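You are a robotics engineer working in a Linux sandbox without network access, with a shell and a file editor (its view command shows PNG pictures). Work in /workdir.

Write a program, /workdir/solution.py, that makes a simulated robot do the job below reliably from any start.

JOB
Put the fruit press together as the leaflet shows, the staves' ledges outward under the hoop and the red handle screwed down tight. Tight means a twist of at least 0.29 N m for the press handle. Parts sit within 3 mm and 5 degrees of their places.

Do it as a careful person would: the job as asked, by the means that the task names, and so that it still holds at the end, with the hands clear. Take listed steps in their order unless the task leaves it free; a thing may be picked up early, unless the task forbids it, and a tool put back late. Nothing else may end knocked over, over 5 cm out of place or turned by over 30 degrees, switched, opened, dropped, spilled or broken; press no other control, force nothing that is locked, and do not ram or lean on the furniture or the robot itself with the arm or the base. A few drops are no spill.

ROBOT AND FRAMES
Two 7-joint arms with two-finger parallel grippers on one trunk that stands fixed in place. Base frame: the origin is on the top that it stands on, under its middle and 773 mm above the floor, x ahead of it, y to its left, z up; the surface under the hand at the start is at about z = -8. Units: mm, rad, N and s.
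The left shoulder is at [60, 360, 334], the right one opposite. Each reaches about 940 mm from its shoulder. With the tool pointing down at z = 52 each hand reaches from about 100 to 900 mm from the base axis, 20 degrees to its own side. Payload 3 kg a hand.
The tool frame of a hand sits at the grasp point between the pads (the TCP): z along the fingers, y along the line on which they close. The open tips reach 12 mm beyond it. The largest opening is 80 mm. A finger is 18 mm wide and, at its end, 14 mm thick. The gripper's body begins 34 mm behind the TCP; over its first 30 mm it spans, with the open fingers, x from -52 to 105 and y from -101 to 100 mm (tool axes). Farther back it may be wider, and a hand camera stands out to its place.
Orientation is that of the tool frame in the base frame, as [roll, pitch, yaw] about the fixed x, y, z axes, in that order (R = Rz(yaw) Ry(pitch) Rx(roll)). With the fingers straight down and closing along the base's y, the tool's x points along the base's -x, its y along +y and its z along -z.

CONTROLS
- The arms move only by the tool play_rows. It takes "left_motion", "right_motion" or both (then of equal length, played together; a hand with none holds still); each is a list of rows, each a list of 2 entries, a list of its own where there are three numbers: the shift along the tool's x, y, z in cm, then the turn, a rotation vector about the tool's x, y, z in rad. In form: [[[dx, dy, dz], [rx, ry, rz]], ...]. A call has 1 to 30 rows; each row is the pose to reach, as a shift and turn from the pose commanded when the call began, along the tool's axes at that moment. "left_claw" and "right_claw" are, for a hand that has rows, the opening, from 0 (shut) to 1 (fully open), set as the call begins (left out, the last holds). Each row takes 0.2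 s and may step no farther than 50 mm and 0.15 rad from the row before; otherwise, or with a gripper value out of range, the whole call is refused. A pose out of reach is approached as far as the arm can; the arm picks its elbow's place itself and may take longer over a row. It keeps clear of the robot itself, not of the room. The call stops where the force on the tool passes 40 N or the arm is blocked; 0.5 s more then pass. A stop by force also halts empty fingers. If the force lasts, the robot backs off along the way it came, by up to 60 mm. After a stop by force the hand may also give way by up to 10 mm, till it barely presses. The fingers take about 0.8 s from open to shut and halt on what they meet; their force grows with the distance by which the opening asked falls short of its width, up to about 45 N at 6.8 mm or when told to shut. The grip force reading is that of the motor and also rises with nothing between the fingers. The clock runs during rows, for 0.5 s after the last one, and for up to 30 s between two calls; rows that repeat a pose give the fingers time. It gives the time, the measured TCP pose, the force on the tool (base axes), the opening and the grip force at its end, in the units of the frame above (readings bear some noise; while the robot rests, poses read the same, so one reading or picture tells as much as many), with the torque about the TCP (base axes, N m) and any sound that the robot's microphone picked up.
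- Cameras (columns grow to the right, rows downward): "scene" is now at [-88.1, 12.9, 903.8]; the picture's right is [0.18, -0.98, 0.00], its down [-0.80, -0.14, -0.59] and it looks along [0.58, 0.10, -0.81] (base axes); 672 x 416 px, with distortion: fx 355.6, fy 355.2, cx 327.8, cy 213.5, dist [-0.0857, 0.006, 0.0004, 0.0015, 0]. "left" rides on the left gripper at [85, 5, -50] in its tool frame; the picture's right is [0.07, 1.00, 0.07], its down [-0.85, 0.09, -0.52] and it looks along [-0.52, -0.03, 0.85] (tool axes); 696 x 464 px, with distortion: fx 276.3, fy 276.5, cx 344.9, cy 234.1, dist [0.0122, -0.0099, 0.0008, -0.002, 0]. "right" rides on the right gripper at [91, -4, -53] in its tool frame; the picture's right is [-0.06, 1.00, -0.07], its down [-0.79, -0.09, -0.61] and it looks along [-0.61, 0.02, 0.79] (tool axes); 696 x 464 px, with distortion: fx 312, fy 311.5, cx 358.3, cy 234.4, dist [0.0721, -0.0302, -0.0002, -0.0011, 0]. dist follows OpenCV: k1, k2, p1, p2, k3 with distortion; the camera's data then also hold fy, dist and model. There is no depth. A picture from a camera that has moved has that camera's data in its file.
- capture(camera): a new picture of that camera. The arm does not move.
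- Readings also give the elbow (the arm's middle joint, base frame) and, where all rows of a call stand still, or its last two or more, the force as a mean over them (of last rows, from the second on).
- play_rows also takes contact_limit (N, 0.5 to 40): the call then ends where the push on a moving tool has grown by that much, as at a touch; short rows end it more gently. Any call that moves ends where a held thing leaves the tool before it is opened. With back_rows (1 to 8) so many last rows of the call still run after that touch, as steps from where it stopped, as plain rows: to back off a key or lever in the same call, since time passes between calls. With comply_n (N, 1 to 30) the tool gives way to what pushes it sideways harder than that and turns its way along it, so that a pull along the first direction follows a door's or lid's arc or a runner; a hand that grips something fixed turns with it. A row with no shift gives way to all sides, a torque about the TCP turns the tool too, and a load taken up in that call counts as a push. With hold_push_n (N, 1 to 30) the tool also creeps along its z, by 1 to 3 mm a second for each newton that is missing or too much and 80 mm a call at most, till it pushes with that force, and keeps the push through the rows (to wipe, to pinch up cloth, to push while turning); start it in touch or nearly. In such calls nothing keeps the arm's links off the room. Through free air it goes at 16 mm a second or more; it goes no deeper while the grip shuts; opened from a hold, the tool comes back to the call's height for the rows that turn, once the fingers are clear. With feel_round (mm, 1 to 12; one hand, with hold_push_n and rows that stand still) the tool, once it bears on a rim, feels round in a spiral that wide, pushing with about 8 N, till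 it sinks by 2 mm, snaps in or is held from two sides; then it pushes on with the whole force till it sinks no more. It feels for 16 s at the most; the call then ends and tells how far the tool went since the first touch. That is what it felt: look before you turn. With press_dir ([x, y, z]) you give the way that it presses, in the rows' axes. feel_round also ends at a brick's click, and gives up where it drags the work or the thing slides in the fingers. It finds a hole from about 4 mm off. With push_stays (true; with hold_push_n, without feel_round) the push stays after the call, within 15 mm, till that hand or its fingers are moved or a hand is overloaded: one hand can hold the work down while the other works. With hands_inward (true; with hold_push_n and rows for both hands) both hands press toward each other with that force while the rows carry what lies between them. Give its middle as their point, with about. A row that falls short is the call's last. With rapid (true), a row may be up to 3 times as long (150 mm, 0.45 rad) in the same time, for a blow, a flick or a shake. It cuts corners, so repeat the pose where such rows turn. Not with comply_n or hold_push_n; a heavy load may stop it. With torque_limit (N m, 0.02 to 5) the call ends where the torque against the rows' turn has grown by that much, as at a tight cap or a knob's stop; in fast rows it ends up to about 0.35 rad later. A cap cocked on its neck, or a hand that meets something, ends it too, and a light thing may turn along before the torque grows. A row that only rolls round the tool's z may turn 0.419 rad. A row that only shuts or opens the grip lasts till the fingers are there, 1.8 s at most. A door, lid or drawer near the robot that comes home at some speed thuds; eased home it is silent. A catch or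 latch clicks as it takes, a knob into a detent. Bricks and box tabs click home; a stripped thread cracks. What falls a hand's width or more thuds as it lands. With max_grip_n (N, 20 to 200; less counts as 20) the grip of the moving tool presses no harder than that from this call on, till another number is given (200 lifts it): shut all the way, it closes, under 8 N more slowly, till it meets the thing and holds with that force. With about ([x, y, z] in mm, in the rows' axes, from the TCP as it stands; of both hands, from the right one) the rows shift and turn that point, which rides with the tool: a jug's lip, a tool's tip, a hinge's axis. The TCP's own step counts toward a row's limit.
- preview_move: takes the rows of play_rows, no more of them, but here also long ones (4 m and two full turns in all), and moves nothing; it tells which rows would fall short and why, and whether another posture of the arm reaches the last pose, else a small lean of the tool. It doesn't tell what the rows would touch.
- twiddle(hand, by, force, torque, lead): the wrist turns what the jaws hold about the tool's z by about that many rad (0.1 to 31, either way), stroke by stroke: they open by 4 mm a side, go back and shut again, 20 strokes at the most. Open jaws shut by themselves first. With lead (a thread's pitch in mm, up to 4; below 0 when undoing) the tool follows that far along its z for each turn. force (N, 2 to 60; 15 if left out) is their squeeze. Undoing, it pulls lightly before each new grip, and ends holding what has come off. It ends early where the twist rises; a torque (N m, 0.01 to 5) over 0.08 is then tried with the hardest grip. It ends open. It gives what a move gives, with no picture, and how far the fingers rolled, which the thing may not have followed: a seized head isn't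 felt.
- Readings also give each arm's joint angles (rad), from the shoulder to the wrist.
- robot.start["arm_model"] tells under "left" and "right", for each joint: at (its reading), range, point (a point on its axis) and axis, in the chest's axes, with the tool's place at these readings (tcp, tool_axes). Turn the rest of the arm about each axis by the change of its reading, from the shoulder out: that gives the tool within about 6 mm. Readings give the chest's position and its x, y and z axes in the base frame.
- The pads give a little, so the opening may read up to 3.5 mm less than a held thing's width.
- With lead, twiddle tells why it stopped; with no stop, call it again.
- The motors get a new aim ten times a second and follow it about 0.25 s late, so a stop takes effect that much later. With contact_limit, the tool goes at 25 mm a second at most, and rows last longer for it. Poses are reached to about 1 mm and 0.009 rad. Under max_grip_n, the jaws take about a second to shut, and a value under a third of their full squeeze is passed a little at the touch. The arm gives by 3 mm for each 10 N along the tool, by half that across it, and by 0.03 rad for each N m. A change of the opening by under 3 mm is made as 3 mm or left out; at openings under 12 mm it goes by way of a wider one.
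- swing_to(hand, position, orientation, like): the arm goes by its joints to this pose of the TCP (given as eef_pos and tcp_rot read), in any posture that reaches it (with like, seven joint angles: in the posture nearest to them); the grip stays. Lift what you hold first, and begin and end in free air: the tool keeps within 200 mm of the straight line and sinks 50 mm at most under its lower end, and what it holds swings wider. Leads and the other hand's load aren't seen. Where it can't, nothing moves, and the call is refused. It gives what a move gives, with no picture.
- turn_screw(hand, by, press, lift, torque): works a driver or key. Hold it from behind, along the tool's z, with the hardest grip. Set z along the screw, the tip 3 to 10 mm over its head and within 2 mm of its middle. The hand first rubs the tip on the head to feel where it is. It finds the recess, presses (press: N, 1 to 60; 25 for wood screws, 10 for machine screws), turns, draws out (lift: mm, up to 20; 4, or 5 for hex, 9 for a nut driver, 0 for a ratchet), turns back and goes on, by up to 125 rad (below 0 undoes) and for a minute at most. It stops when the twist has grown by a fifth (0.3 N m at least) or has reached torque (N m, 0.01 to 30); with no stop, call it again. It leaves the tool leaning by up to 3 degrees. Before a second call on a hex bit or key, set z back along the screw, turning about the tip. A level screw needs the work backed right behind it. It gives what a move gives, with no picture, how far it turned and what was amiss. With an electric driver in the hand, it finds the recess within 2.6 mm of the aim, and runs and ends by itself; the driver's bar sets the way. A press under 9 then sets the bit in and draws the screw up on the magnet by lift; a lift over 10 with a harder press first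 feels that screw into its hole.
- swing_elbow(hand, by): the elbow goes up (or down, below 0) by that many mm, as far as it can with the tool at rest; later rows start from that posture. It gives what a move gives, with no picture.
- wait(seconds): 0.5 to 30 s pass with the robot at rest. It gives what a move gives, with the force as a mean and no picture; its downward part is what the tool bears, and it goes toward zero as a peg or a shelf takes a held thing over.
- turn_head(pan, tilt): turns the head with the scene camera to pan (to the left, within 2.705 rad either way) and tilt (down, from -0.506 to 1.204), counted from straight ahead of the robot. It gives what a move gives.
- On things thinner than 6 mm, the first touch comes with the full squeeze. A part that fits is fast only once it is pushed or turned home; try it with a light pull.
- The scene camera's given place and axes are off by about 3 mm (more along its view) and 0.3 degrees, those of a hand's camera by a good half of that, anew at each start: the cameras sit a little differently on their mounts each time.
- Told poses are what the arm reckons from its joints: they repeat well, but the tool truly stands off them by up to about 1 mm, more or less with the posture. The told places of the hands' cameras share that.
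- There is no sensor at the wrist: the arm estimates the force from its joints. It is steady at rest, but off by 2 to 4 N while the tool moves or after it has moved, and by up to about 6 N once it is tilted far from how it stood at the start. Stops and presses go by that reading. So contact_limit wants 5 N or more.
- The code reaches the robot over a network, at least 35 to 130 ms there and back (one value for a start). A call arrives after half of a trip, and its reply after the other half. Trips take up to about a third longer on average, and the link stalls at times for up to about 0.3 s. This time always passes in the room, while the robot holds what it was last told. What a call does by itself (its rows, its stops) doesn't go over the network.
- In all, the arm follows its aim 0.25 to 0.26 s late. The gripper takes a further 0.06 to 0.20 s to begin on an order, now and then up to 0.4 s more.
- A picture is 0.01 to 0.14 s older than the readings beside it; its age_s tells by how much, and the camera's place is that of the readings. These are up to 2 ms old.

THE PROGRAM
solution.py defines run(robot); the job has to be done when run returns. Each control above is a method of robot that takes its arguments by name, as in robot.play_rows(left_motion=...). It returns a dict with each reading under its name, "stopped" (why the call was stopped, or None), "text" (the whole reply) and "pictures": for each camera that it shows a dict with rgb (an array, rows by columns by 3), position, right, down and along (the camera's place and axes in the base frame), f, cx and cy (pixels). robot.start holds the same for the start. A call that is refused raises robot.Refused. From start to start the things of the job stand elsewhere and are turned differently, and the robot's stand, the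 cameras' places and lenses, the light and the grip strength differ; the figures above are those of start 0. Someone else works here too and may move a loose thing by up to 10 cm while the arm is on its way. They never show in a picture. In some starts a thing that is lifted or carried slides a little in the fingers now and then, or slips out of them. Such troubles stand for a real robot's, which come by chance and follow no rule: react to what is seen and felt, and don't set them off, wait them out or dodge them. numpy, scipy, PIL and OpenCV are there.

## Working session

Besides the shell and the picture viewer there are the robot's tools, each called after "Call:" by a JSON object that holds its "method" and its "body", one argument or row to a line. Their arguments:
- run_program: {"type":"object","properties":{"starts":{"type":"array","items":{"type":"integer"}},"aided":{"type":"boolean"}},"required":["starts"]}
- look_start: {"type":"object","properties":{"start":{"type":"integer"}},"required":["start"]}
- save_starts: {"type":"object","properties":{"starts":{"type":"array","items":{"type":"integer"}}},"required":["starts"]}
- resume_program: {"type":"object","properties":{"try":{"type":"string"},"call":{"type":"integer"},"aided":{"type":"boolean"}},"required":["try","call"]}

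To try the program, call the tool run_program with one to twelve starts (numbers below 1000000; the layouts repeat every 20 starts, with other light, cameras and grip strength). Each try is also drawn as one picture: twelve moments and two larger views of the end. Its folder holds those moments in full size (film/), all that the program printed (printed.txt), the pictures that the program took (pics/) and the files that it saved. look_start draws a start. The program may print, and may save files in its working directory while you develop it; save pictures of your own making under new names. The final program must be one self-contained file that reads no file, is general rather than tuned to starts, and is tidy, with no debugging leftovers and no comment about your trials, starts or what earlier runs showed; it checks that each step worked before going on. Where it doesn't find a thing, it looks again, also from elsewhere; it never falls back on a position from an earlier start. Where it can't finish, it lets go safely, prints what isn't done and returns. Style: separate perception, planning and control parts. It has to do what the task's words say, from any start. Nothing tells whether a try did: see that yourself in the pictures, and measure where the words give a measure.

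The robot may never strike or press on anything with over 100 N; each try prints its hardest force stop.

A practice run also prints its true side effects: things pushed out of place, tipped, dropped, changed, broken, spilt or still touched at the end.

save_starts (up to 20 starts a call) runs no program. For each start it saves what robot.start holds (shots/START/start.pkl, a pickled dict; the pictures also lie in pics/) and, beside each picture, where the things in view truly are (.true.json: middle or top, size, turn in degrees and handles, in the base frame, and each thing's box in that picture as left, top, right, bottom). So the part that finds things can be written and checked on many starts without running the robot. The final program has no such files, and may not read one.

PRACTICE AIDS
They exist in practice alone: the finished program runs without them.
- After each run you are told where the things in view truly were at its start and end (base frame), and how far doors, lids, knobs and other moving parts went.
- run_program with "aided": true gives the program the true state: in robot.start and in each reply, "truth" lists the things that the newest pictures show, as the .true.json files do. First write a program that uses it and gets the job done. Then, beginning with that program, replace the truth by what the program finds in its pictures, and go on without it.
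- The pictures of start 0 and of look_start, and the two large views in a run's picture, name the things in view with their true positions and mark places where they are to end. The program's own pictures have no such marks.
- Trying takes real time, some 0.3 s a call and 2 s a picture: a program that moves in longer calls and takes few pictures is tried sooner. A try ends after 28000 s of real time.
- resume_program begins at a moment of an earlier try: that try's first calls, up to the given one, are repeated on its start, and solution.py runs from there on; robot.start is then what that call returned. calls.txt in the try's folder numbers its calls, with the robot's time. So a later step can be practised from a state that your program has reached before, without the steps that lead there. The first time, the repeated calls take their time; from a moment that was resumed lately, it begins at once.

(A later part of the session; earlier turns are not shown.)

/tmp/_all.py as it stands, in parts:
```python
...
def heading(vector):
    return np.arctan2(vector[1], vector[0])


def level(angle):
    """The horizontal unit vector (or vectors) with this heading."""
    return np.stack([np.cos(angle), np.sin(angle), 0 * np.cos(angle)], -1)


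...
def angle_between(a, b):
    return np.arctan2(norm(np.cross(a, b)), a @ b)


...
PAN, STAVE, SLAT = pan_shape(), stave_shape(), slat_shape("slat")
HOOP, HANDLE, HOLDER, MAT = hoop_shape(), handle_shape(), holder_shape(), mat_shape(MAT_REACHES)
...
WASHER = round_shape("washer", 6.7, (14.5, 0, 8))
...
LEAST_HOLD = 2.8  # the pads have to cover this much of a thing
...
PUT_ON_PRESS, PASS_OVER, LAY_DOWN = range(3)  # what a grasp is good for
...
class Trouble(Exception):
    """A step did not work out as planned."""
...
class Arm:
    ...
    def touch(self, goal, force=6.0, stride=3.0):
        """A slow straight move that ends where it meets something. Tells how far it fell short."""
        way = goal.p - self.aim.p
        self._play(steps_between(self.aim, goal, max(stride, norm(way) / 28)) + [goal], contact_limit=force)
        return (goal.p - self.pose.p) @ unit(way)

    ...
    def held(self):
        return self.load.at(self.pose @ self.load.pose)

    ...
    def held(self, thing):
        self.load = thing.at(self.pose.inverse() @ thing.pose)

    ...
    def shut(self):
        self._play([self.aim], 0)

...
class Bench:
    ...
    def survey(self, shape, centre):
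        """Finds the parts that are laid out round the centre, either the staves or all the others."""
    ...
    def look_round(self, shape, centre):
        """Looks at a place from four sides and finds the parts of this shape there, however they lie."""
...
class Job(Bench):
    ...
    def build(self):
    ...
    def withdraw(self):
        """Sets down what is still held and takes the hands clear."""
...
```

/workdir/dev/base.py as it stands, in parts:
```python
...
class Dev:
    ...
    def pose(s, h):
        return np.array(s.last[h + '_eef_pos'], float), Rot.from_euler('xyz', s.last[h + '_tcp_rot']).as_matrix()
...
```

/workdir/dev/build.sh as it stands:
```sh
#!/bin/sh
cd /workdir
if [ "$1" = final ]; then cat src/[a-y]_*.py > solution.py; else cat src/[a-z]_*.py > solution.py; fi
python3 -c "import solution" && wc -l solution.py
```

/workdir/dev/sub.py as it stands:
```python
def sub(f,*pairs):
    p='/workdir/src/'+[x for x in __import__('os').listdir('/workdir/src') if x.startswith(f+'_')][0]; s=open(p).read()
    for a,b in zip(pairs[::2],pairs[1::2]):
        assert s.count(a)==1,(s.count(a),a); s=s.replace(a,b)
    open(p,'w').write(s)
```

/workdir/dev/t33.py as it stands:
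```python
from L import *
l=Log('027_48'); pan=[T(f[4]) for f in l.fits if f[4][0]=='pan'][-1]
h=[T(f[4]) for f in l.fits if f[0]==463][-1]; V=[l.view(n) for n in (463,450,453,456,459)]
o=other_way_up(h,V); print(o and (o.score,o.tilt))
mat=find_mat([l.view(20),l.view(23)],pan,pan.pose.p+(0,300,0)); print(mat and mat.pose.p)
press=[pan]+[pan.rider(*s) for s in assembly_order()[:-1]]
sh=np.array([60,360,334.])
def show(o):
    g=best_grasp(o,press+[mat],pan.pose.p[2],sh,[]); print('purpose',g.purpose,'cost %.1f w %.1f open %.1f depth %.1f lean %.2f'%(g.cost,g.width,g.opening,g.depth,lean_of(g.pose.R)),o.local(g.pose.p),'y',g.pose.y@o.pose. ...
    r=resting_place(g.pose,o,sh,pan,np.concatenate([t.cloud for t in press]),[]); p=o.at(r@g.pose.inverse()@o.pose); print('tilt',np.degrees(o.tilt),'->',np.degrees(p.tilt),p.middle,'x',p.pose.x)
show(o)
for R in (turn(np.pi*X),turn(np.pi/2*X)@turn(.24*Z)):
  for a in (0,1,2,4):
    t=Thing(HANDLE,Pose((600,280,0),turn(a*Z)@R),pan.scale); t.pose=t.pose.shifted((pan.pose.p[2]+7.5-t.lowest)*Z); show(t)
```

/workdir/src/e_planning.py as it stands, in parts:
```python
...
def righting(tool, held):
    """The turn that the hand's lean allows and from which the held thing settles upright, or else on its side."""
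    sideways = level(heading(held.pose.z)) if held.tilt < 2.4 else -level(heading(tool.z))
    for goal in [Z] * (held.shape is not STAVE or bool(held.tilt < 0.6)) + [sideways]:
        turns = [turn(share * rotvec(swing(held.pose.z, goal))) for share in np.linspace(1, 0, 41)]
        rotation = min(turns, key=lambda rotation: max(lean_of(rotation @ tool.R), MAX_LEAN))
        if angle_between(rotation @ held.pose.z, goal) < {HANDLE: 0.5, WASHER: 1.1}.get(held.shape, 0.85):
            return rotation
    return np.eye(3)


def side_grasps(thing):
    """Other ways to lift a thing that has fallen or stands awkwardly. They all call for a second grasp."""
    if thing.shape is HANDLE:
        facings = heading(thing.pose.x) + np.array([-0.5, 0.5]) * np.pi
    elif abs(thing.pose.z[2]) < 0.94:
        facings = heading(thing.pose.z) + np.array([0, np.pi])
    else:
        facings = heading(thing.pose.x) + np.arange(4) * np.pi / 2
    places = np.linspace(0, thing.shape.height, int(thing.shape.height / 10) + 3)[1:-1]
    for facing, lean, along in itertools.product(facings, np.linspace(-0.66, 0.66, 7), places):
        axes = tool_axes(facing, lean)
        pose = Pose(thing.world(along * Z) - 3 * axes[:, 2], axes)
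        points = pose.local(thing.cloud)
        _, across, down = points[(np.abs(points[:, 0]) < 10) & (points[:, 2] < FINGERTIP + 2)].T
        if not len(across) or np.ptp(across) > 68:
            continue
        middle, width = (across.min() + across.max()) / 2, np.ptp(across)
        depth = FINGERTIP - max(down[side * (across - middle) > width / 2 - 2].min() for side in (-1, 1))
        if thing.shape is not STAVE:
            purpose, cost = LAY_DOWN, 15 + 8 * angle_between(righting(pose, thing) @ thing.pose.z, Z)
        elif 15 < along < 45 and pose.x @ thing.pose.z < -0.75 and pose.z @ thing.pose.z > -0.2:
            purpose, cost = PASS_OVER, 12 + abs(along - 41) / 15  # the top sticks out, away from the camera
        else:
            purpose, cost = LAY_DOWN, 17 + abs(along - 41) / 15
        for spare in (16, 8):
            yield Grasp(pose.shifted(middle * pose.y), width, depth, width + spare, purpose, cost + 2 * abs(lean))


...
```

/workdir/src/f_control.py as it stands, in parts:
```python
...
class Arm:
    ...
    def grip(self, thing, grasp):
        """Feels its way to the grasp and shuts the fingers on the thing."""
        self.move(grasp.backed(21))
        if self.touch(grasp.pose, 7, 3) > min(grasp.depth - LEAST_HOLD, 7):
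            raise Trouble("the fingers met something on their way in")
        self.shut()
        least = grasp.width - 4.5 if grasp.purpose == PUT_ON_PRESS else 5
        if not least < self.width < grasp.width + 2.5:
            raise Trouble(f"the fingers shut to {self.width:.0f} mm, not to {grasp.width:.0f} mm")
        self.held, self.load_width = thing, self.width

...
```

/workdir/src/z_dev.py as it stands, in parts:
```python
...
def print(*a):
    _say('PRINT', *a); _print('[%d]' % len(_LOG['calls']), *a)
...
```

Call:
{"method": "resume_program", "body": {
  "try": "027_start48",
  "call": 446,
  "aided": true
}}

```text
start 48: the program ran to its end; ended at 1131 s after 137 calls; force stops 0; side effects: none; picture: runs/029_start48/film.png
truly, at the start (base frame, mm): fruit press pan middle [511.0, -53.0, 71.0], turned 96.0 degrees; press drain plate middle [580.0, 367.0, 33.0], turned 103.0 degrees; press stave middle [366.0, -403.0, 46.0], turned 67.0 degrees; press stave middle [390.0, -326.0, 46.0], turned 85.0 degrees; press stave middle [376.0, -234.0, 46.0], turned 68.0 degrees; press stave middle [457.0, -412.0, 46.0], turned 85.0 degrees; press stave middle [465.0, -333.0, 46.0], turned 85.0 degrees; press stave middle [472.0, -254.0, 46.0], turned 85.0 degrees; press stave middle [511.0, -408.0, 46.0], turned 65.0 degrees; press stave middle [559.0, -328.0, 46.0], turned 98.0 degrees; press stave middle [530.0, -258.0, 46.0], turned 85.0 degrees; press stave middle [587.0, -341.0, 46.0], turned 89.0 degrees; press hoop middle [396.0, 316.0, 10.0], turned -173.0 degrees; pressing plate middle [569.0, 167.0, 18.0], turned -9.0 degrees; round press block middle [712.0, 167.0, 10.0], turned -99.0 degrees; round press block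 middle [686.0, 245.0, 10.0], turned 157.0 degrees
truly, at the end (base frame, mm): fruit press pan middle [511.0, -53.0, 71.0], turned 96.0 degrees; press drain plate middle [506.0, -54.0, 37.0], turned 107.0 degrees; press stave middle [500.0, -3.0, 50.0], turned -174.0 degrees; press stave middle [552.0, -33.0, 50.0], turned 114.0 degrees; press stave middle [531.0, -10.0, 50.0], turned 150.0 degrees; press stave middle [555.0, -64.0, 50.0], turned 77.0 degrees; press stave middle [539.0, -91.0, 50.0], turned 42.0 degrees; press stave middle [511.0, -104.0, 50.0], turned 6.0 degrees; press stave middle [481.0, -98.0, 50.0], turned -30.0 degrees; press stave middle [457.0, -44.0, 50.0], turned -102.0 degrees; press stave middle [459.0, -75.0, 50.0], turned -66.0 degrees; press stave middle [472.0, -17.0, 50.0], turned -138.0 degrees; press hoop middle [505.0, -53.0, 71.0], turned -84.0 degrees; pressing plate middle [506.0, -55.0, 80.0], turned -5.0 degrees; round press block middle [506.0, -54.0, 101.0], turned -94.0 degrees; round press block middle [506.0, -55.0, 114.0], turned 161.0 degrees
[23] handle: it lies the other way up
[32] handle: the fingers met something on their way in
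[43] handle: the fingers met something on their way in
[53] handle: the fingers met something on their way in
[63] handle: the fingers met something on their way in
[73] handle: the fingers met something on their way in
[82] handle: the left hand does not get to its goal
[90] handle: the fingers met something on their way in
[101] handle: the fingers met something on their way in
[111] handle: the fingers met something on their way in
[123] handle: the fingers met something on their way in
[131] handle: the fingers met something on their way in
~~~^^^^^
  File "solution.py", line 1933, in exp
    try: job.build(); print('done')
         ~~~~~~~~~^^
  File "solution.py", line 1795, in build
    self.step(*self.to_do[0])
    ~~~~~~~~~^^^^^^^^^^^^^^^^
  File "solution.py", line 1874, in _step2
    _say('STEP', len(s.done), shape.name); _LOG['job'] = len(s.done); return _step(s, shape, seat)
                                                                             ~~~~~^^^^^^^^^^^^^^^^
  File "solution.py", line 1791, in step
    raise DeadEnd(f"the {shape.name} failed {ATTEMPTS} times")
<run_path>.DeadEnd: the handle failed 12 times

last step 16 calls 137 real 400
```

```bash
cd /workdir/dev && ./lg 029_48 18 66 165 | grep -E "GRIP|act_limit: 7|look_closely|PRINT"; python3 L.py 2 3 029_48:30,41,51:200,130,500,400:raw
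```

```text
[23] fit look_closely handle 0.46 [564.62 109.35 1.04] moved [-1.51 -1.83 -2.32] tilt 21.7 yaw -120.0
[23] PRINT handle: it lies the other way up
[30] fit look_closely handle 0.58 [569.38 103.78 16.17] moved [-0.51 0.24 -1.9 ] tilt 155.7 yaw -124.1
[30] GRIP left handle purpose 2 cost 70.3 w 60.0 open 76.0 depth 3.8 at [-1.24 3.87 3.9 ] lean 0.65
[32] l 8 {act_limit: 7} t=874 [564.2 109.5 19.8] [3.131 -0.655 -0.591] F [0.6 1.7 0.5] Tz 0.06 w 75.4 0.0 q [-0.7 1.1 0.9 2.1 -2.4 0.4 -1.6] row 7 (left hand): the f
[32] PRINT handle: the fingers met something on their way in
[40] fit look_closely handle 0.56 [569.81 104.51 16.94] moved [-0.31 0.25 -0.87] tilt 154.4 yaw -124.0
[40] GRIP left handle purpose 2 cost 73.6 w 60.1 open 76.1 depth 3.8 at [-1.2 4.08 3.8 ] lean 0.64
[43] l 8 {act_limit: 7} t=900 [563.5 109.9 19.3] [-3.129 -0.64 -0.593] F [1.2 0.9 1.8] Tz -0.15 w 76.6 0.1 q [-0.6 1.0 0.9 2.1 -2.4 0.4 -1.6] row 7 (left hand): the 
[43] PRINT handle: the fingers met something on their way in
[51] fit look_closely handle 0.56 [569.84 104.38 16.76] moved [-0.45 0.2 -1.04] tilt 154.6 yaw -123.9
[51] GRIP left handle purpose 2 cost 76.8 w 60.1 open 76.1 depth 3.8 at [-1.23 4.08 3.93] lean 0.66
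[53] l 8 {act_limit: 7} t=926 [564.4 110.7 20.1] [3.128 -0.66 -0.576] F [-0.1 1.7 3.0] Tz -0.11 w 76.6 0.0 q [-0.6 1.0 0.9 2.1 -2.5 0.4 -1.5] row 7 (left hand): the 
[53] PRINT handle: the fingers met something on their way in
[61] fit look_closely handle 0.53 [569.84 103.95 15.66] moved [-1.07 0.23 -2.1 ] tilt 154.0 yaw -123.7
[61] GRIP left handle purpose 2 cost 80.7 w 60.1 open 76.1 depth 3.8 at [-1.07 2.85 3.62] lean 0.43
[63] l 8 {act_limit: 7} t=949 [565.2 108.9 19.3] [3.135 -0.428 -0.576] F [0.6 0.5 1.1] Tz -0.05 w 76.6 0.0 q [0.5 0.7 -0.3 2.2 -1.0 -0.3 -2.3] row 7 (left hand): the
[63] PRINT handle: the fingers met something on their way in
```

View /workdir/v/a.png

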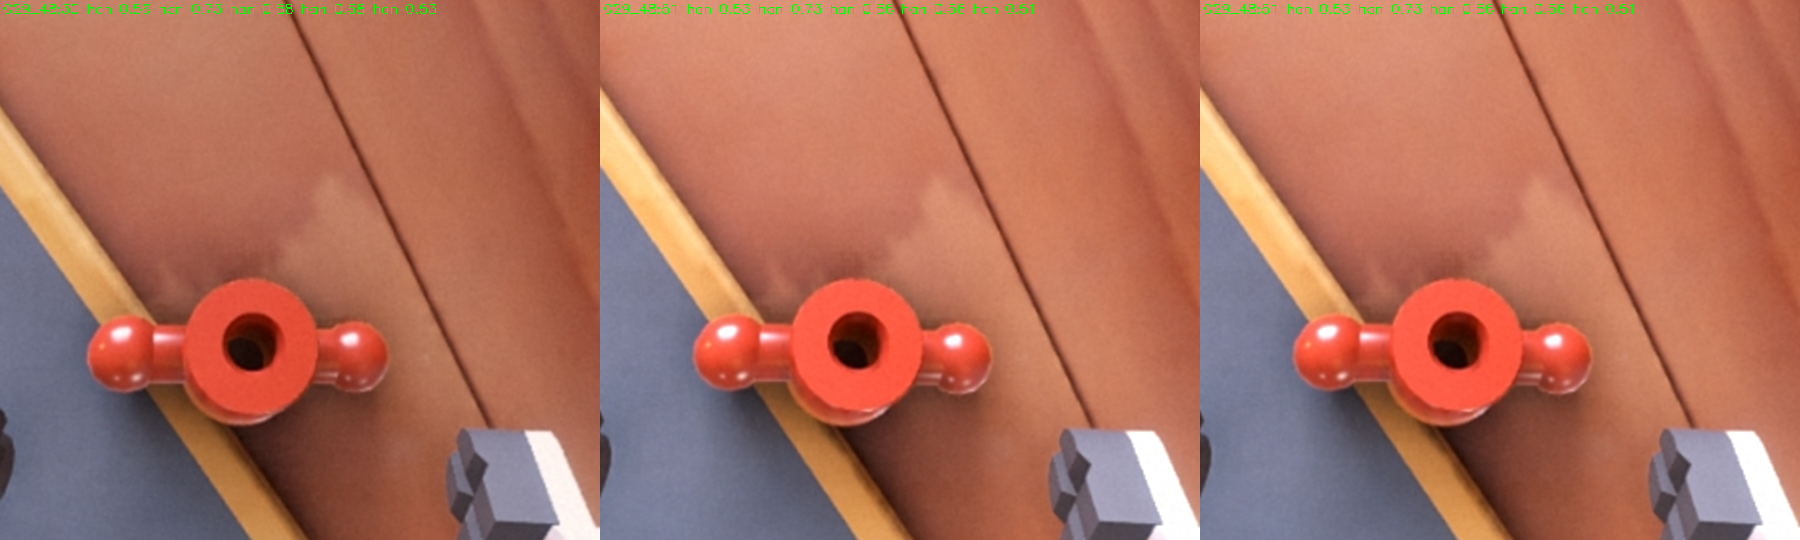

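```bash
cd /workdir/dev && python3 - <<'E'
from sub import sub
sub('e','''    if thing.shape is HANDLE:
        facings = heading(thing.pose.x) + np.array([-0.5, 0.5]) * np.pi
    elif abs(thing.pose.z[2]) < 0.94:
''','''    if abs(thing.pose.z[2]) < 0.94 and thing.shape is not HANDLE:
''',
'''    """The turn that the hand's lean allows and from which the held thing settles upright, or else on its side."""
    sideways = level(heading(held.pose.z)) if held.tilt < 2.4 else -level(heading(tool.z))
    for goal in [Z] * (held.shape is not STAVE or bool(held.tilt < 0.6)) + [sideways]:
''','''    """The turn that the hand's lean allows and from which the held thing settles upright, else on its side,
    else on its head. A fallen stave stays on its side, and the handle is never stood on a wing."""
    sideways = level(heading(held.pose.z)) if held.tilt < 2.4 else -level(heading(tool.z))
    for goal in [sideways] if held.shape is STAVE and held.tilt > 0.6 else [Z, sideways, -Z]:
''',
'''        if angle_between(rotation @ held.pose.z, goal) < {HANDLE: 0.5, WASHER: 1.1}.get(held.shape, 0.85):
            return rotation
''','''        settles = angle_between(rotation @ held.pose.z, goal) < {HANDLE: 0.5, WASHER: 1.1}.get(held.shape, 0.85)
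        if settles and (held.shape is not HANDLE or abs(rotation[2] @ held.pose.x) < 0.45):
            return rotation
''')
sub('f','''        if self.touch(grasp.pose, 7, 3) > min(grasp.depth - LEAST_HOLD, 7):
            raise Trouble("the fingers met something on their way in")
        self.shut()
        least = grasp.width - 4.5 if grasp.purpose == PUT_ON_PRESS else 5
''','''        exact = grasp.purpose == PUT_ON_PRESS
        if self.touch(grasp.pose, 7, 3) > (min(grasp.depth - LEAST_HOLD, 7) if exact else 7):
            raise Trouble("the fingers met something on their way in")
        self.shut()
        least = grasp.width - 4.5 if exact else 5
''')
E
./build.sh; python3 t33.py | head -8; python3 exp.py 027_48 446 <<'E'
def exp(job):
    job.arm=job.left; job.left.wary=job.right.wary=True
    job.survey(HANDLE, job.pan.pose.p+(0,300,0))
    job.look_round(HANDLE, np.array([568.,70,0]))
    try: job.build(); print('done')
    except DeadEnd as e: print(e)
    job.withdraw()
E
```

```text
1908 solution.py
(np.float64(0.6479791189749914), np.float64(2.7135171509375295))
[565.7  253.77  -3.89]
purpose 2 cost 47.6 w 59.9 open 75.9 depth 3.8 lean 0.00 [ 1.67 -1.98  1.22] y [-0.98 -0.07 -0.16] z [-0.17  0.38  0.91]
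tilt 155.47308038508402 -> 179.99999994091618 [586.18 103.48  12.47] x [-1.   -0.03  0.  ]
purpose 2 cost 32.2 w 60.2 open 76.2 depth 3.8 lean 0.66 [ 0.   -4.42  0.3 ] y [-1. -0. -0.] z [-0.    0.61  0.79]
tilt 180.0 -> 101.25000007875 [612.18 283.48  18.09] x [-0.1  1.   0. ]
purpose 2 cost 35.0 w 60.2 open 68.2 depth 3.8 lean 0.44 [-0.   -2.8   0.06] y [-1. -0. -0.] z [-0.    0.43  0.9 ]
tilt 180.0 -> 114.75000006525 [586.18 283.48  19.04] x [-0.1  1.   0. ]
```

Call:
{"method": "resume_program", "body": {
  "try": "027_start48",
  "call": 446,
  "aided": true
}}

```text
start 48: the program ran to its end; ended at 1282 s after 231 calls; force stops 0; side effects: none; picture: runs/030_start48/film.png
truly, at the start (base frame, mm): fruit press pan middle [511.0, -53.0, 71.0], turned 96.0 degrees; press drain plate middle [580.0, 367.0, 33.0], turned 103.0 degrees; press stave middle [366.0, -403.0, 46.0], turned 67.0 degrees; press stave middle [390.0, -326.0, 46.0], turned 85.0 degrees; press stave middle [376.0, -234.0, 46.0], turned 68.0 degrees; press stave middle [457.0, -412.0, 46.0], turned 85.0 degrees; press stave middle [465.0, -333.0, 46.0], turned 85.0 degrees; press stave middle [472.0, -254.0, 46.0], turned 85.0 degrees; press stave middle [511.0, -408.0, 46.0], turned 65.0 degrees; press stave middle [559.0, -328.0, 46.0], turned 98.0 degrees; press stave middle [530.0, -258.0, 46.0], turned 85.0 degrees; press stave middle [587.0, -341.0, 46.0], turned 89.0 degrees; press hoop middle [396.0, 316.0, 10.0], turned -173.0 degrees; pressing plate middle [569.0, 167.0, 18.0], turned -9.0 degrees; round press block middle [712.0, 167.0, 10.0], turned -99.0 degrees; round press block middle [686.0, 245.0, 10.0], turned 157.0 degrees
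truly, at the end (base frame, mm): fruit press pan middle [511.0, -54.0, 71.0], turned 96.0 degrees; press drain plate middle [506.0, -55.0, 37.0], turned 107.0 degrees; press stave middle [500.0, -4.0, 50.0], turned -174.0 degrees; press stave middle [552.0, -33.0, 50.0], turned 114.0 degrees; press stave middle [531.0, -10.0, 50.0], turned 150.0 degrees; press stave middle [555.0, -65.0, 50.0], turned 77.0 degrees; press stave middle [540.0, -92.0, 50.0], turned 41.0 degrees; press stave middle [511.0, -105.0, 50.0], turned 6.0 degrees; press stave middle [481.0, -98.0, 50.0], turned -30.0 degrees; press stave middle [457.0, -44.0, 50.0], turned -102.0 degrees; press stave middle [459.0, -75.0, 50.0], turned -66.0 degrees; press stave middle [472.0, -18.0, 50.0], turned -138.0 degrees; press hoop middle [506.0, -54.0, 71.0], turned -83.0 degrees; pressing plate middle [506.0, -55.0, 80.0], turned -5.0 degrees; round press block middle [506.0, -55.0, 100.0], turned -94.0 degrees; round press block middle [506.0, -55.0, 113.0], turned 161.0 degrees
[23] handle: it lies the other way up
[32] handle: the fingers met something on their way in
twist [0.69, 0.78]
[226] done
last step 16 calls 231 real 1162
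```

```bash
cd /workdir/dev && ./lg 030_48 18 140 150 | grep -E "GRIP|look_closely|PRINT|fit_held"; ./build.sh
```

```text
[23] fit look_closely handle 0.49 [564.36 109.33 1.01] moved [-1.6 -1.66 -2.12] tilt 22.1 yaw -122.5
[23] PRINT handle: it lies the other way up
[30] fit look_closely handle 0.56 [569.32 103.72 16.19] moved [-0.7 0.3 -1.68] tilt 155.2 yaw -122.6
[30] GRIP left handle purpose 2 cost 70.0 w 60.1 open 76.1 depth 3.8 at [-0.83 5.37 7.21] lean 0.43
[32] PRINT handle: the fingers met something on their way in
[38] fit look_closely handle 0.48 [570.75 104.22 16.81] moved [-0.46 0.32 -1.13] tilt 154.4 yaw -125.1
[38] GRIP left handle purpose 2 cost 71.8 w 60.2 open 76.2 depth 3.8 at [-0.77 6.06 6.75] lean 0.43
[65] fit look_closely handle 0.55 [560.68 99.17 9.47] moved [-0.03 -0.87 -1.23] tilt 90.0 yaw -11.2
[65] GRIP left handle purpose 2 cost 18.2 w 58.9 open 74.9 depth 10.2 at [0.74 2.82 7.39] lean 0.44
[96] fit look_closely handle 0.77 [559.22 167.49 4.16] moved [0.12 0.2 0.18] tilt 0.0 yaw 19.9
[96] GRIP left handle purpose 0 cost -1.5 w 25.4 open 41.4 depth 15.2 at [-0. 0. 14.53] lean 0.00
[102] fit fit_held handle 0.72 [504.24 -54.2 166.42] moved [0.77 0.59 0.43] tilt 0.6 yaw 14.1
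[102] fit fit_held handle 0.71 [504.32 -54.11 166.48] moved [1.66 1.27 1.07] tilt 0.6 yaw 14.0
1908 solution.py
```

Call:
{"method": "run_program", "body": {
  "starts": [60,61,62,63,64,65],
  "aided": true
}}

```text
start 60: the program ran to its end; ended at 1683 s after 641 calls; force stops 0; side effects: none; picture: runs/031_start60/film.png
truly, at the start (base frame, mm): fruit press pan middle [571.0, 49.0, 67.0], turned 111.0 degrees; press drain plate middle [552.0, 426.0, 28.0], turned -160.0 degrees; press stave middle [409.0, -303.0, 41.0], turned 84.0 degrees; press stave middle [400.0, -226.0, 41.0], turned 93.0 degrees; press stave middle [399.0, -159.0, 41.0], turned 81.0 degrees; press stave middle [477.0, -318.0, 41.0], turned 88.0 degrees; press stave middle [512.0, -237.0, 41.0], turned 86.0 degrees; press stave middle [468.0, -151.0, 41.0], turned 107.0 degrees; press stave middle [556.0, -312.0, 41.0], turned 102.0 degrees; press stave middle [586.0, -241.0, 41.0], turned 92.0 degrees; press stave middle [551.0, -154.0, 41.0], turned 95.0 degrees; press stave middle [661.0, -226.0, 41.0], turned 101.0 degrees; press hoop middle [376.0, 427.0, 6.0], turned -153.0 degrees; pressing plate middle [527.0, 293.0, 13.0], turned 2.0 degrees; round press block middle [666.0, 306.0, 6.0], turned -122.0 degrees; round press block middle [537.0, 525.0, 3.0], turned -147.0 degrees
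truly, at the end (base frame, mm): fruit press pan middle [571.0, 49.0, 67.0], turned 111.0 degrees; press drain plate middle [565.0, 48.0, 33.0], turned -155.0 degrees; press stave middle [583.0, 0.0, 46.0], turned 21.0 degrees; press stave middle [616.0, 50.0, 46.0], turned 92.0 degrees; press stave middle [608.0, 19.0, 46.0], turned 58.0 degrees; press stave middle [605.0, 79.0, 46.0], turned 129.0 degrees; press stave middle [552.0, -2.0, 46.0], turned -15.0 degrees; press stave middle [669.0, 208.0, -3.0], turned -96.0 degrees; press stave middle [515.0, 45.0, 46.0], turned -88.0 degrees; press stave middle [579.0, 96.0, 46.0], turned 165.0 degrees; press stave middle [526.0, 16.0, 46.0], turned -51.0 degrees; press stave middle [523.0, 75.0, 46.0], turned -123.0 degrees; press hoop middle [376.0, 427.0, 6.0], turned -153.0 degrees; pressing plate middle [527.0, 293.0, 13.0], turned 2.0 degrees; round press block middle [666.0, 306.0, 6.0], turned -122.0 degrees; round press block middle [537.0, 525.0, 3.0], turned -147.0 degrees
[87] stave: it slipped out of the fingers
[111] stave: it slipped out of the fingers
[190] stave: it slipped out of the fingers
[215] stave: it slipped out of the fingers
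[239] stave: it slipped out of the fingers
[263] stave: it slipped out of the fingers
[375] stave: the fingers shut to 0 mm, not to 13 mm
[384] stave: the fingers shut to 0 mm, not to 10 mm
[395] stave: the fingers shut to 0 mm, not to 10 mm
[404] stave: the fingers shut to 0 mm, not to 10 mm
[413] stave: the fingers shut to 0 mm, not to 10 mm
[422] stave: the fingers shut to 0 mm, not to 11 mm
[431] stave: the fingers shut to 0 mm, not to 10 mm
[511] stave: the fingers met something on their way in
[520] stave: the fingers shut to 0 mm, not to 14 mm
[529] stave: the fingers shut to 0 mm, not to 11 mm
[538] stave: the fingers shut to 0 mm, not to 10 mm
[547] stave: the fingers shut to 0 mm, not to 11 mm
[556] stave: the fingers shut to 0 mm, not to 10 mm
[565] stave: the fingers shut to 0 mm, not to 10 mm
[574] stave: the fingers shut to 0 mm, not to 9 mm
[583] stave: the fingers shut to 0 mm, not to 9 mm
[591] stave: the fingers met something on their way in
[600] stave: the fingers met something on their way in
[637] Stopped: the stave failed 12 times. Not done: stave, hoop, pressing plate, block, block, washer, handle
last step 10 calls 641 real 2490

start 61: the program ran to its end; ended at 2017 s after 786 calls; force stops 0; side effects: none; picture: runs/031_start61/film.png
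truly, at the start (base frame, mm): fruit press pan middle [584.0, -1.0, 70.0], turned 115.0 degrees; press drain plate middle [672.0, 335.0, 30.0], turned -50.0 degrees; press stave middle [482.0, -367.0, 44.0], turned 77.0 degrees; press stave middle [449.0, -278.0, 44.0], turned 94.0 degrees; press stave middle [448.0, -202.0, 44.0], turned 84.0 degrees; press stave middle [516.0, -375.0, 44.0], turned 95.0 degrees; press stave middle [514.0, -300.0, 44.0], turned 85.0 degrees; press stave middle [544.0, -215.0, 44.0], turned 87.0 degrees; press stave middle [597.0, -367.0, 44.0], turned 74.0 degrees; press stave middle [590.0, -300.0, 44.0], turned 86.0 degrees; press stave middle [620.0, -218.0, 44.0], turned 87.0 degrees; press stave middle [676.0, -298.0, 44.0], turned 94.0 degrees; press hoop middle [520.0, 347.0, 8.0], turned 111.0 degrees; pressing plate middle [581.0, 223.0, 15.0], turned -76.0 degrees; round press block middle [741.0, 242.0, 8.0], turned 148.0 degrees; round press block middle [769.0, 462.0, 0.0], turned -78.0 degrees
truly, at the end (base frame, mm): fruit press pan middle [584.0, -1.0, 70.0], turned 115.0 degrees; press drain plate middle [579.0, -4.0, 35.0], turned -46.0 degrees; press stave middle [541.0, -39.0, 48.0], turned -47.0 degrees; press stave middle [589.0, 47.0, 48.0], turned 169.0 degrees; press stave middle [557.0, 44.0, 48.0], turned -155.0 degrees; press stave middle [601.0, -51.0, 48.0], turned 25.0 degrees; press stave middle [617.0, 32.0, 48.0], turned 133.0 degrees; press stave middle [527.0, -10.0, 48.0], turned -83.0 degrees; press stave middle [534.0, 22.0, 48.0], turned -120.0 degrees; press stave middle [569.0, -55.0, 48.0], turned -11.0 degrees; press stave middle [630.0, 3.0, 48.0], turned 97.0 degrees; press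 stave middle [624.0, -29.0, 48.0], turned 61.0 degrees; press hoop middle [520.0, 347.0, 8.0], turned 111.0 degrees; pressing plate middle [581.0, 223.0, 15.0], turned -76.0 degrees; round press block middle [741.0, 242.0, 8.0], turned 148.0 degrees; round press block middle [769.0, 462.0, 0.0], turned -78.0 degrees
[69] stave: it slipped out of the fingers
[93] stave: it slipped out of the fingers
[136] stave: it slipped out of the fingers
[179] stave: it slipped out of the fingers
[203] stave: it slipped out of the fingers
[247] stave: it slipped out of the fingers
[305] stave: it is not where it was
[356] stave: the fingers met something on their way in
[364] stave: the fingers met something on their way in
[397] stave: it slipped out of the fingers
[463] stave: the fingers met something on their way in
[476] stave: it slipped out of the fingers
[781] Stopped: dev end. Not done: hoop, pressing plate, block, block, washer, handle
last step 10 calls 786 real 3098

start 62: the program ran to its end; ended at 1501 s after 658 calls; force stops 0; side effects: none; picture: runs/031_start62/film.png
truly, at the start (base frame, mm): fruit press pan middle [471.0, -31.0, 74.0], turned 104.0 degrees; press drain plate middle [534.0, 298.0, 36.0], turned -123.0 degrees; press stave middle [327.0, -411.0, 48.0], turned 89.0 degrees; press stave middle [341.0, -339.0, 48.0], turned 103.0 degrees; press stave middle [367.0, -247.0, 48.0], turned 84.0 degrees; press stave middle [444.0, -403.0, 48.0], turned 104.0 degrees; press stave middle [433.0, -334.0, 48.0], turned 84.0 degrees; press stave middle [459.0, -248.0, 48.0], turned 81.0 degrees; press stave middle [480.0, -426.0, 48.0], turned 73.0 degrees; press stave middle [485.0, -340.0, 48.0], turned 73.0 degrees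; press stave middle [517.0, -263.0, 48.0], turned 84.0 degrees; press stave middle [558.0, -349.0, 48.0], turned 68.0 degrees; press hoop middle [387.0, 367.0, 12.0], turned 89.0 degrees; pressing plate middle [500.0, 206.0, 21.0], turned -131.0 degrees; round press block middle [637.0, 141.0, 13.0], turned -153.0 degrees; round press block middle [657.0, 225.0, 13.0], turned 62.0 degrees
truly, at the end (base frame, mm): fruit press pan middle [471.0, -31.0, 74.0], turned 104.0 degrees; press drain plate middle [465.0, -33.0, 40.0], turned -119.0 degrees; press stave middle [505.0, -65.0, 53.0], turned 50.0 degrees; press stave middle [479.0, -82.0, 53.0], turned 15.0 degrees; press stave middle [447.0, -80.0, 53.0], turned -22.0 degrees; press stave middle [509.0, -5.0, 53.0], turned 123.0 degrees; press stave middle [485.0, 15.0, 53.0], turned 158.0 degrees; press stave middle [423.0, -60.0, 53.0], turned -58.0 degrees; press stave middle [415.0, -29.0, 53.0], turned -94.0 degrees; press stave middle [482.0, -163.0, 5.0], turned -67.0 degrees; press stave middle [426.0, 0.0, 53.0], turned -130.0 degrees; press stave middle [517.0, -36.0, 53.0], turned 86.0 degrees; press hoop middle [387.0, 367.0, 12.0], turned 89.0 degrees; pressing plate middle [500.0, 206.0, 21.0], turned -131.0 degrees; round press block middle [637.0, 141.0, 13.0], turned -153.0 degrees; round press block middle [657.0, 225.0, 13.0], turned 62.0 degrees
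[70] stave: it slipped out of the fingers
[113] stave: it slipped out of the fingers
[137] stave: it slipped out of the fingers
[229] stave: it slipped out of the fingers
[254] stave: it slipped out of the fingers
[344] stave: it does not go into its slot
[407] stave: it slipped out of the fingers
[588] stave: the fingers met something on their way in
[593] stave: something is in the hand's way
[596] stave: the right arm does not reach that far
[598] stave: the right arm does not reach that far
[602] stave: the right arm does not reach that far
[607] stave: something is in the hand's way
[612] stave: the right arm does not reach that far
[617] stave: something is in the hand's way
[623] stave: something is in the hand's way
[632] stave: the fingers met something on their way in
[642] stave: the fingers met something on their way in
[651] stave: the fingers met something on their way in
[651] Stopped: the stave failed 12 times. Not done: stave, hoop, pressing plate, block, block, washer, handle
last step 10 calls 658 real 2341

start 63: the program ran to its end; ended at 948 s after 427 calls; force stops 0; side effects: none; picture: runs/031_start63/film.png
truly, at the start (base frame, mm): fruit press pan middle [509.0, 59.0, 69.0], turned 86.0 degrees; press drain plate middle [580.0, 394.0, 29.0], turned 137.0 degrees; press stave middle [397.0, -326.0, 43.0], turned 83.0 degrees; press stave middle [400.0, -240.0, 43.0], turned 98.0 degrees; press stave middle [435.0, -172.0, 43.0], turned 86.0 degrees; press stave middle [473.0, -341.0, 43.0], turned 92.0 degrees; press stave middle [510.0, -251.0, 43.0], turned 92.0 degrees; press stave middle [481.0, -176.0, 43.0], turned 85.0 degrees; press stave middle [566.0, -334.0, 43.0], turned 88.0 degrees; press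 stave middle [548.0, -269.0, 43.0], turned 86.0 degrees; press stave middle [588.0, -166.0, 43.0], turned 95.0 degrees; press stave middle [629.0, -256.0, 43.0], turned 88.0 degrees; press hoop middle [376.0, 404.0, 6.0], turned -160.0 degrees; pressing plate middle [467.0, 281.0, 14.0], turned 112.0 degrees; round press block middle [643.0, 248.0, 7.0], turned 90.0 degrees; round press block middle [641.0, 317.0, 7.0], turned 94.0 degrees
truly, at the end (base frame, mm): fruit press pan middle [509.0, 59.0, 69.0], turned 86.0 degrees; press drain plate middle [504.0, 59.0, 34.0], turned 141.0 degrees; press stave middle [551.0, 40.0, 47.0], turned 68.0 degrees; press stave middle [554.0, 72.0, 47.0], turned 104.0 degrees; press stave middle [531.0, 15.0, 47.0], turned 32.0 degrees; press stave middle [500.0, 8.0, 47.0], turned -4.0 degrees; press stave middle [508.0, 111.0, 47.0], turned 176.0 degrees; press stave middle [454.0, 47.0, 47.0], turned -76.0 degrees; press stave middle [537.0, 99.0, 47.0], turned 140.0 degrees; press stave middle [470.0, 20.0, 47.0], turned -40.0 degrees; press stave middle [456.0, 79.0, 47.0], turned -112.0 degrees; press stave middle [477.0, 103.0, 47.0], turned -148.0 degrees; press hoop middle [376.0, 404.0, 6.0], turned -160.0 degrees; pressing plate middle [467.0, 281.0, 14.0], turned 112.0 degrees; round press block middle [643.0, 248.0, 7.0], turned 90.0 degrees; round press block middle [641.0, 317.0, 7.0], turned 94.0 degrees
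[105] stave: it slipped out of the fingers
[129] stave: it slipped out of the fingers
[153] stave: it slipped out of the fingers
[178] stave: it slipped out of the fingers
[221] stave: it slipped out of the fingers
[245] stave: it slipped out of the fingers
[423] Stopped: dev end. Not done: hoop, pressing plate, block, block, washer, handle
last step 10 calls 427 real 1611

start 64: the program ran to its end; ended at 1451 s after 578 calls; force stops 0; side effects: none; picture: runs/031_start64/film.png
truly, at the start (base frame, mm): fruit press pan middle [585.0, -59.0, 70.0], turned 81.0 degrees; press drain plate middle [631.0, 362.0, 31.0], turned -135.0 degrees; press stave middle [424.0, -409.0, 44.0], turned 98.0 degrees; press stave middle [421.0, -313.0, 44.0], turned 76.0 degrees; press stave middle [456.0, -243.0, 44.0], turned 85.0 degrees; press stave middle [499.0, -400.0, 44.0], turned 94.0 degrees; press stave middle [502.0, -349.0, 44.0], turned 101.0 degrees; press stave middle [554.0, -241.0, 44.0], turned 65.0 degrees; press stave middle [568.0, -407.0, 44.0], turned 75.0 degrees; press stave middle [581.0, -342.0, 44.0], turned 93.0 degrees; press stave middle [624.0, -253.0, 44.0], turned 81.0 degrees; press stave middle [662.0, -324.0, 44.0], turned 81.0 degrees; press hoop middle [468.0, 391.0, 5.0], turned -169.0 degrees; pressing plate middle [612.0, 188.0, 15.0], turned 50.0 degrees; round press block middle [719.0, 190.0, 8.0], turned -77.0 degrees; round press block middle [722.0, 301.0, 8.0], turned 144.0 degrees
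truly, at the end (base frame, mm): fruit press pan middle [585.0, -59.0, 70.0], turned 81.0 degrees; press drain plate middle [579.0, -58.0, 35.0], turned -133.0 degrees; press stave middle [571.0, -109.0, 49.0], turned -9.0 degrees; press stave middle [543.0, -94.0, 49.0], turned -45.0 degrees; press stave middle [529.0, -66.0, 49.0], turned -81.0 degrees; press stave middle [588.0, -8.0, 49.0], turned 171.0 degrees; press stave middle [534.0, -35.0, 49.0], turned -117.0 degrees; press stave middle [616.0, -22.0, 49.0], turned 135.0 degrees; press stave middle [625.0, -82.0, 49.0], turned 63.0 degrees; press stave middle [630.0, -51.0, 49.0], turned 99.0 degrees; press stave middle [603.0, -104.0, 49.0], turned 27.0 degrees; press stave middle [557.0, -12.0, 49.0], turned -154.0 degrees; press hoop middle [468.0, 391.0, 6.0], turned -169.0 degrees; pressing plate middle [612.0, 188.0, 15.0], turned 50.0 degrees; round press block middle [719.0, 190.0, 8.0], turned -77.0 degrees; round press block middle [722.0, 301.0, 8.0], turned 144.0 degrees
[70] stave: it slipped out of the fingers
[114] stave: it slipped out of the fingers
[139] stave: it slipped out of the fingers
[163] stave: it slipped out of the fingers
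[187] stave: it slipped out of the fingers
[211] stave: it slipped out of the fingers
[271] stave: it slipped out of the fingers
[572] Stopped: dev end. Not done: hoop, pressing plate, block, block, washer, handle
last step 10 calls 578 real 2351

start 65: the program ran to its end; ended at 997 s after 431 calls; force stops 0; side effects: none; picture: runs/031_start65/film.png
truly, at the start (base frame, mm): fruit press pan middle [523.0, 70.0, 70.0], turned 105.0 degrees; press drain plate middle [496.0, 453.0, 29.0], turned -22.0 degrees; press stave middle [407.0, -341.0, 43.0], turned 103.0 degrees; press stave middle [394.0, -249.0, 43.0], turned 98.0 degrees; press stave middle [432.0, -151.0, 43.0], turned 80.0 degrees; press stave middle [483.0, -333.0, 43.0], turned 95.0 degrees; press stave middle [476.0, -254.0, 43.0], turned 103.0 degrees; press stave middle [478.0, -159.0, 43.0], turned 94.0 degrees; press stave middle [557.0, -317.0, 43.0], turned 101.0 degrees; press stave middle [559.0, -234.0, 43.0], turned 86.0 degrees; press stave middle [553.0, -164.0, 43.0], turned 77.0 degrees; press stave middle [635.0, -226.0, 43.0], turned 96.0 degrees; press hoop middle [383.0, 383.0, 5.0], turned -69.0 degrees; pressing plate middle [497.0, 307.0, 13.0], turned 70.0 degrees; round press block middle [598.0, 286.0, 5.0], turned -121.0 degrees; round press block middle [593.0, 357.0, 5.0], turned 53.0 degrees
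truly, at the end (base frame, mm): fruit press pan middle [523.0, 70.0, 70.0], turned 105.0 degrees; press drain plate middle [517.0, 68.0, 34.0], turned -18.0 degrees; press stave middle [571.0, 65.0, 48.0], turned 87.0 degrees; press stave middle [563.0, 97.0, 48.0], turned 123.0 degrees; press stave middle [559.0, 34.0, 48.0], turned 51.0 degrees; press stave middle [471.0, 39.0, 48.0], turned -57.0 degrees; press stave middle [531.0, 16.0, 48.0], turned 15.0 degrees; press stave middle [497.0, 18.0, 48.0], turned -21.0 degrees; press stave middle [463.0, 71.0, 48.0], turned -93.0 degrees; press stave middle [475.0, 102.0, 48.0], turned -129.0 degrees; press stave middle [503.0, 120.0, 48.0], turned -165.0 degrees; press stave middle [537.0, 119.0, 48.0], turned 159.0 degrees; press hoop middle [383.0, 383.0, 5.0], turned -69.0 degrees; pressing plate middle [497.0, 307.0, 13.0], turned 70.0 degrees; round press block middle [598.0, 286.0, 5.0], turned -121.0 degrees; round press block middle [593.0, 357.0, 5.0], turned 53.0 degrees
[69] stave: it slipped out of the fingers
[93] stave: it slipped out of the fingers
[136] stave: it slipped out of the fingers
[161] stave: it slipped out of the fingers
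[243] stave: it slipped out of the fingers
[338] stave: it slipped out of the fingers
[426] Stopped: dev end. Not done: hoop, pressing plate, block, block, washer, handle
last step 10 calls 431 real 1592
```

```bash
cd /workdir/dev && ./lg 031_60 365 396 165 | grep -E "GRIP|act_limit: 7|fit |PRINT"; ./lg 031_62 575 652 200 | grep -E "GRIP|act_limit|look_closely|PRINT|^.(596|598|602)" | head -40; python3 L.py 1.2 2 031_60:371,507 031_62:586,630
```

```text
[372] fit fit_lying stave 0.43 [ 372.67 -187.52 -32.17] moved [-0.21 1.05 -0.41] tilt 0.0 yaw -178.4
[372] fit fit_lying stave 0.59 [ 380.47 -232.52 8.39] moved [-1.06 1.35 -0.74] tilt 89.7 yaw -178.6
[372] GRIP right stave purpose 1 cost 12.7 w 12.9 open 28.9 depth 5.0 at [-0.65 3.15 32.81] lean 0.13
[374] r 8 {act_limit: 7} t=903 [380.1 -201.6 14.8] [3.012 -0.021 -1.539] F [-1.5 -1.5 1.5] Tz 0.25 w 28.6 0.1 q [0.0 0.4 0.3 2.7 -0.4 0.2 -0.9] row 8 (right hand): t
[375] PRINT stave: the fingers shut to 0 mm not to 13 mm
[381] fit fit_lying stave 0.45 [ 380.69 -187.88 -32.13] moved [-0.04 0.37 -0.11] tilt 0.0 yaw -178.1
[381] fit fit_lying stave 0.58 [ 380.64 -233.44 7.22] moved [-0.48 2.95 -0.55] tilt 89.9 yaw -178.5
[381] fit look_closely stave 0.59 [ 380.65 -231.75 6.53] moved [ 0. 1.69 -0.69] tilt 88.8 yaw -178.5
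[381] GRIP right stave purpose 1 cost 14.0 w 9.9 open 25.9 depth 20.8 at [-0.17 3.22 16.38] lean 0.02
[383] r 8 {act_limit: 7} t=932 [380.6 -217.7 11.3] [3.138 0.016 -1.548] F [-1.4 -1.9 1.5] Tz 0.07 w 26.0 0.0 q [0.1 0.4 0.1 2.7 -0.8 0.0 -0.6] row 8 (right hand): th
[384] PRINT stave: the fingers shut to 0 mm not to 10 mm
[392] fit fit_lying stave 0.43 [ 375.88 -195.5 -33.54] moved [ 0.42 -0.91 0.44] tilt 0.0 yaw 179.9
[392] fit fit_lying stave 0.61 [ 383.33 -231.69 6.61] moved [-0.49 0.56 0.61] tilt 90.5 yaw -178.6
[392] GRIP right stave purpose 1 cost 15.1 w 9.7 open 25.7 depth 19.9 at [-0.23 4.21 32.82] lean 0.04
[394] r 8 {act_limit: 7} t=964 [382.2 -200.6 10.9] [-3.112 -0.028 -1.55] F [-1.3 -1.2 3.5] Tz 0.21 w 26.0 0.0 q [0.4 0.4 -0.1 2.7 -0.8 0.0 -0.5] 
[395] PRINT stave: the fingers shut to 0 mm not to 10 mm
[575] l 6 {act_limit: 6} t=1260 [483.8 10.0 108.9] [-3.134 0.18 1.192] F [0.4 1.0 -0.9] Tz 0.07 w 23.6 28.9 q [1.1 0.4 -0.4 2.2 0.6 0.6 -1.8] 
[584] r 17 {act_limit: 9} t=1288 [449.8 -177.2 39.4] [3.14 0.218 -2.746] F [0.3 0.8 2.4] Tz 0.23 w 40.6 0.1 q [0.5 0.4 -0.2 2.6 -0.8 -0.1 0.7] 
[586] fit look_closely stave 0.70 [ 443.76 -179.48 0.11] moved [-2.05 -1.61 1.71] tilt 89.6 yaw -137.0
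[586] GRIP right stave purpose 1 cost 16.6 w 24.4 open 40.4 depth 5.6 at [12.81 -0.08 13.54] lean 0.22
[588] r 8 {act_limit: 7} t=1293 [453.6 -175.7 19.4] [-3.138 0.225 -2.744] F [0.0 1.0 2.2] Tz 0.12 w 40.6 0.2 q [0.6 0.5 -0.3 2.6 -0.7 -0.2 0.7] row 7 (right hand): the force on the tool changed by as 
[588] PRINT stave: the fingers met something on their way in
[593] r 21 {act_limit: 9} t=1314 [457.2 -173.2 143.0] [-3.142 -0.646 0.393] F [-1.1 0.2 2.8] Tz 0.2 w 40.6 0.1 q [-2.4 -0.2 2.9 2.9 0.0 -0.6 -3.1] 
[593] PRINT stave: something is in the hands way
[596] r 3 t=1322 [456.7 -173.4 223.5] [3.141 -0.651 0.393] F [-0.9 0.4 0.1] Tz 0.01 w 46.5 0.2 q [-2.2 0.2 2.9 2.9 0.7 -0.3 -3.7] 
[596] PRINT stave: the right arm does not reach that far
[598] r 2 t=1328 [457.2 -173.2 225.3] [-3.135 -0.653 0.398] F [-1.3 0.2 -0.2] Tz -0.05 w 52.7 0.2 q [-2.2 0.2 2.9 2.9 0.7 -0.3 -3.6] 
[598] PRINT stave: the right arm does not reach that far
[602] r 20 {ight_claw: 0.5} t=1341 [459.5 -174.6 230.1] [-3.128 -0.663 0.379] F [-1.5 0.2 1.2] Tz 0.0 w 40.6 0.0 q [-2.2 0.2 2.9 2.9 0.7 -0.3 -3.7] 
[602] PRINT stave: the right arm does not reach that far
[607] r 21 {act_limit: 9} t=1358 [454.3 -175.2 144.9] [-3.122 -0.648 0.398] F [-0.8 0.3 3.1] Tz 0.19 w 40.6 0.1 q [-2.4 -0.2 2.8 2.9 -0.1 -0.6 -3.0] 
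[607] PRINT stave: something is in the hands way
[612] PRINT stave: the right arm does not reach that far
[617] r 21 {act_limit: 9} t=1389 [427.9 -186.5 163.7] [-3.138 -0.665 0.396] F [-1.6 -0.3 2.5] Tz 0.14 w 32.5 0.1 q [-0.4 0.1 0.9 3.0 0.2 -0.6 -3.2] 
[617] PRINT stave: something is in the hands way
[623] r 21 {act_limit: 9} t=1405 [457.5 -174.3 142.6] [3.136 -0.645 0.394] F [-1.3 0.5 3.4] Tz 0.14 w 38.8 0.0 q [0.8 0.2 -0.3 2.9 0.0 -0.6 -3.1] 
[623] PRINT stave: something is in the hands way
[628] r 20 {act_limit: 9} t=1428 [450.1 -176.2 39.1] [3.14 0.222 -2.744] F [0.0 0.7 2.6] Tz 0.33 w 40.6 0.0 q [-1.2 -1.0 2.0 2.5 1.8 0.8 -1.1] 
[630] fit look_closely stave 0.67 [ 443.87 -179.56 0.99] moved [-1.54 -2.26 1.39] tilt 90.1 yaw -14.5
[630] GRIP right stave purpose 1 cost 28.4 w 24.4 open 40.4 depth 6.8 at [11.65 -0.03 13.83] lean 0.21
[632] r 8 {act_limit: 7} t=1433 [454.4 -174.7 20.5] [3.138 0.211 -2.745] F [-3.9 0.1 8.8] Tz 0.1 w 40.6 0.1 q [-1.3 -1.1 2.0 2.5 1.8 0.8 -1.1] row 6 (right hand): the force on the tool changed by as m
[632] PRINT stave: the fingers met something on their way in
[638] r 17 {act_limit: 9} t=1454 [449.8 -176.7 38.6] [3.138 0.22 -2.745] F [-0.5 0.9 2.2] Tz 0.22 w 40.6 0.1 q [0.4 0.4 0.1 2.7 0.3 -0.1 -0.2] 
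[640] fit look_closely stave 0.68 [ 443.78 -179.48 0.3 ] moved [-1.29 -1.49 1.16] tilt 89.6 yaw -132.3
[640] GRIP right stave purpose 1 cost 32.3 w 24.3 open 40.3 depth 7.6 at [10.85 -0.02 13.91] lean 0.23
[642] r 8 {act_limit: 7} t=1458 [453.5 -175.2 19.7] [3.141 0.227 -2.744] F [0.1 1.6 2.1] Tz 0.18 w 40.6 0.0 q [0.4 0.4 0.1 2.7 0.3 -0.2 -0.2] row 6 (right hand): the force on the tool changed by as mu
[642] PRINT stave: the fingers met something on their way in
[647] r 21 {act_limit: 9} t=1483 [428.0 -186.2 32.8] [3.14 -0.661 0.393] F [-1.3 -0.1 2.8] Tz 0.2 w 32.5 0.1 q [2.3 -0.7 -2.2 2.6 -2.7 0.6 -1.0] 
[649] fit look_closely stave 0.75 [ 444.01 -179.35 0.32] moved [-0.89 -0.51 -0.7 ] tilt 89.1 yaw -145.0
[649] GRIP right stave purpose 2 cost 29.0 w 24.4 open 32.4 depth 7.0 at [10.94 -0.03 -0.2 ] lean 0.67
[651] r 8 {act_limit: 7} t=1487 [435.8 -182.4 21.6] [3.136 -0.67 0.403] F [-0.9 0.3 3.0] Tz 0.08 w 32.5 0.0 q [2.4 -0.7 -2.2 2.6 -2.8 0.6 -1.0] row 4 (right hand): the force on the tool changed by as 
[651] PRINT stave: the fingers met something on their way in
[651] PRINT Stopped: the stave failed 12 times. Not done: stave hoop pressing plate block block washer handle
```

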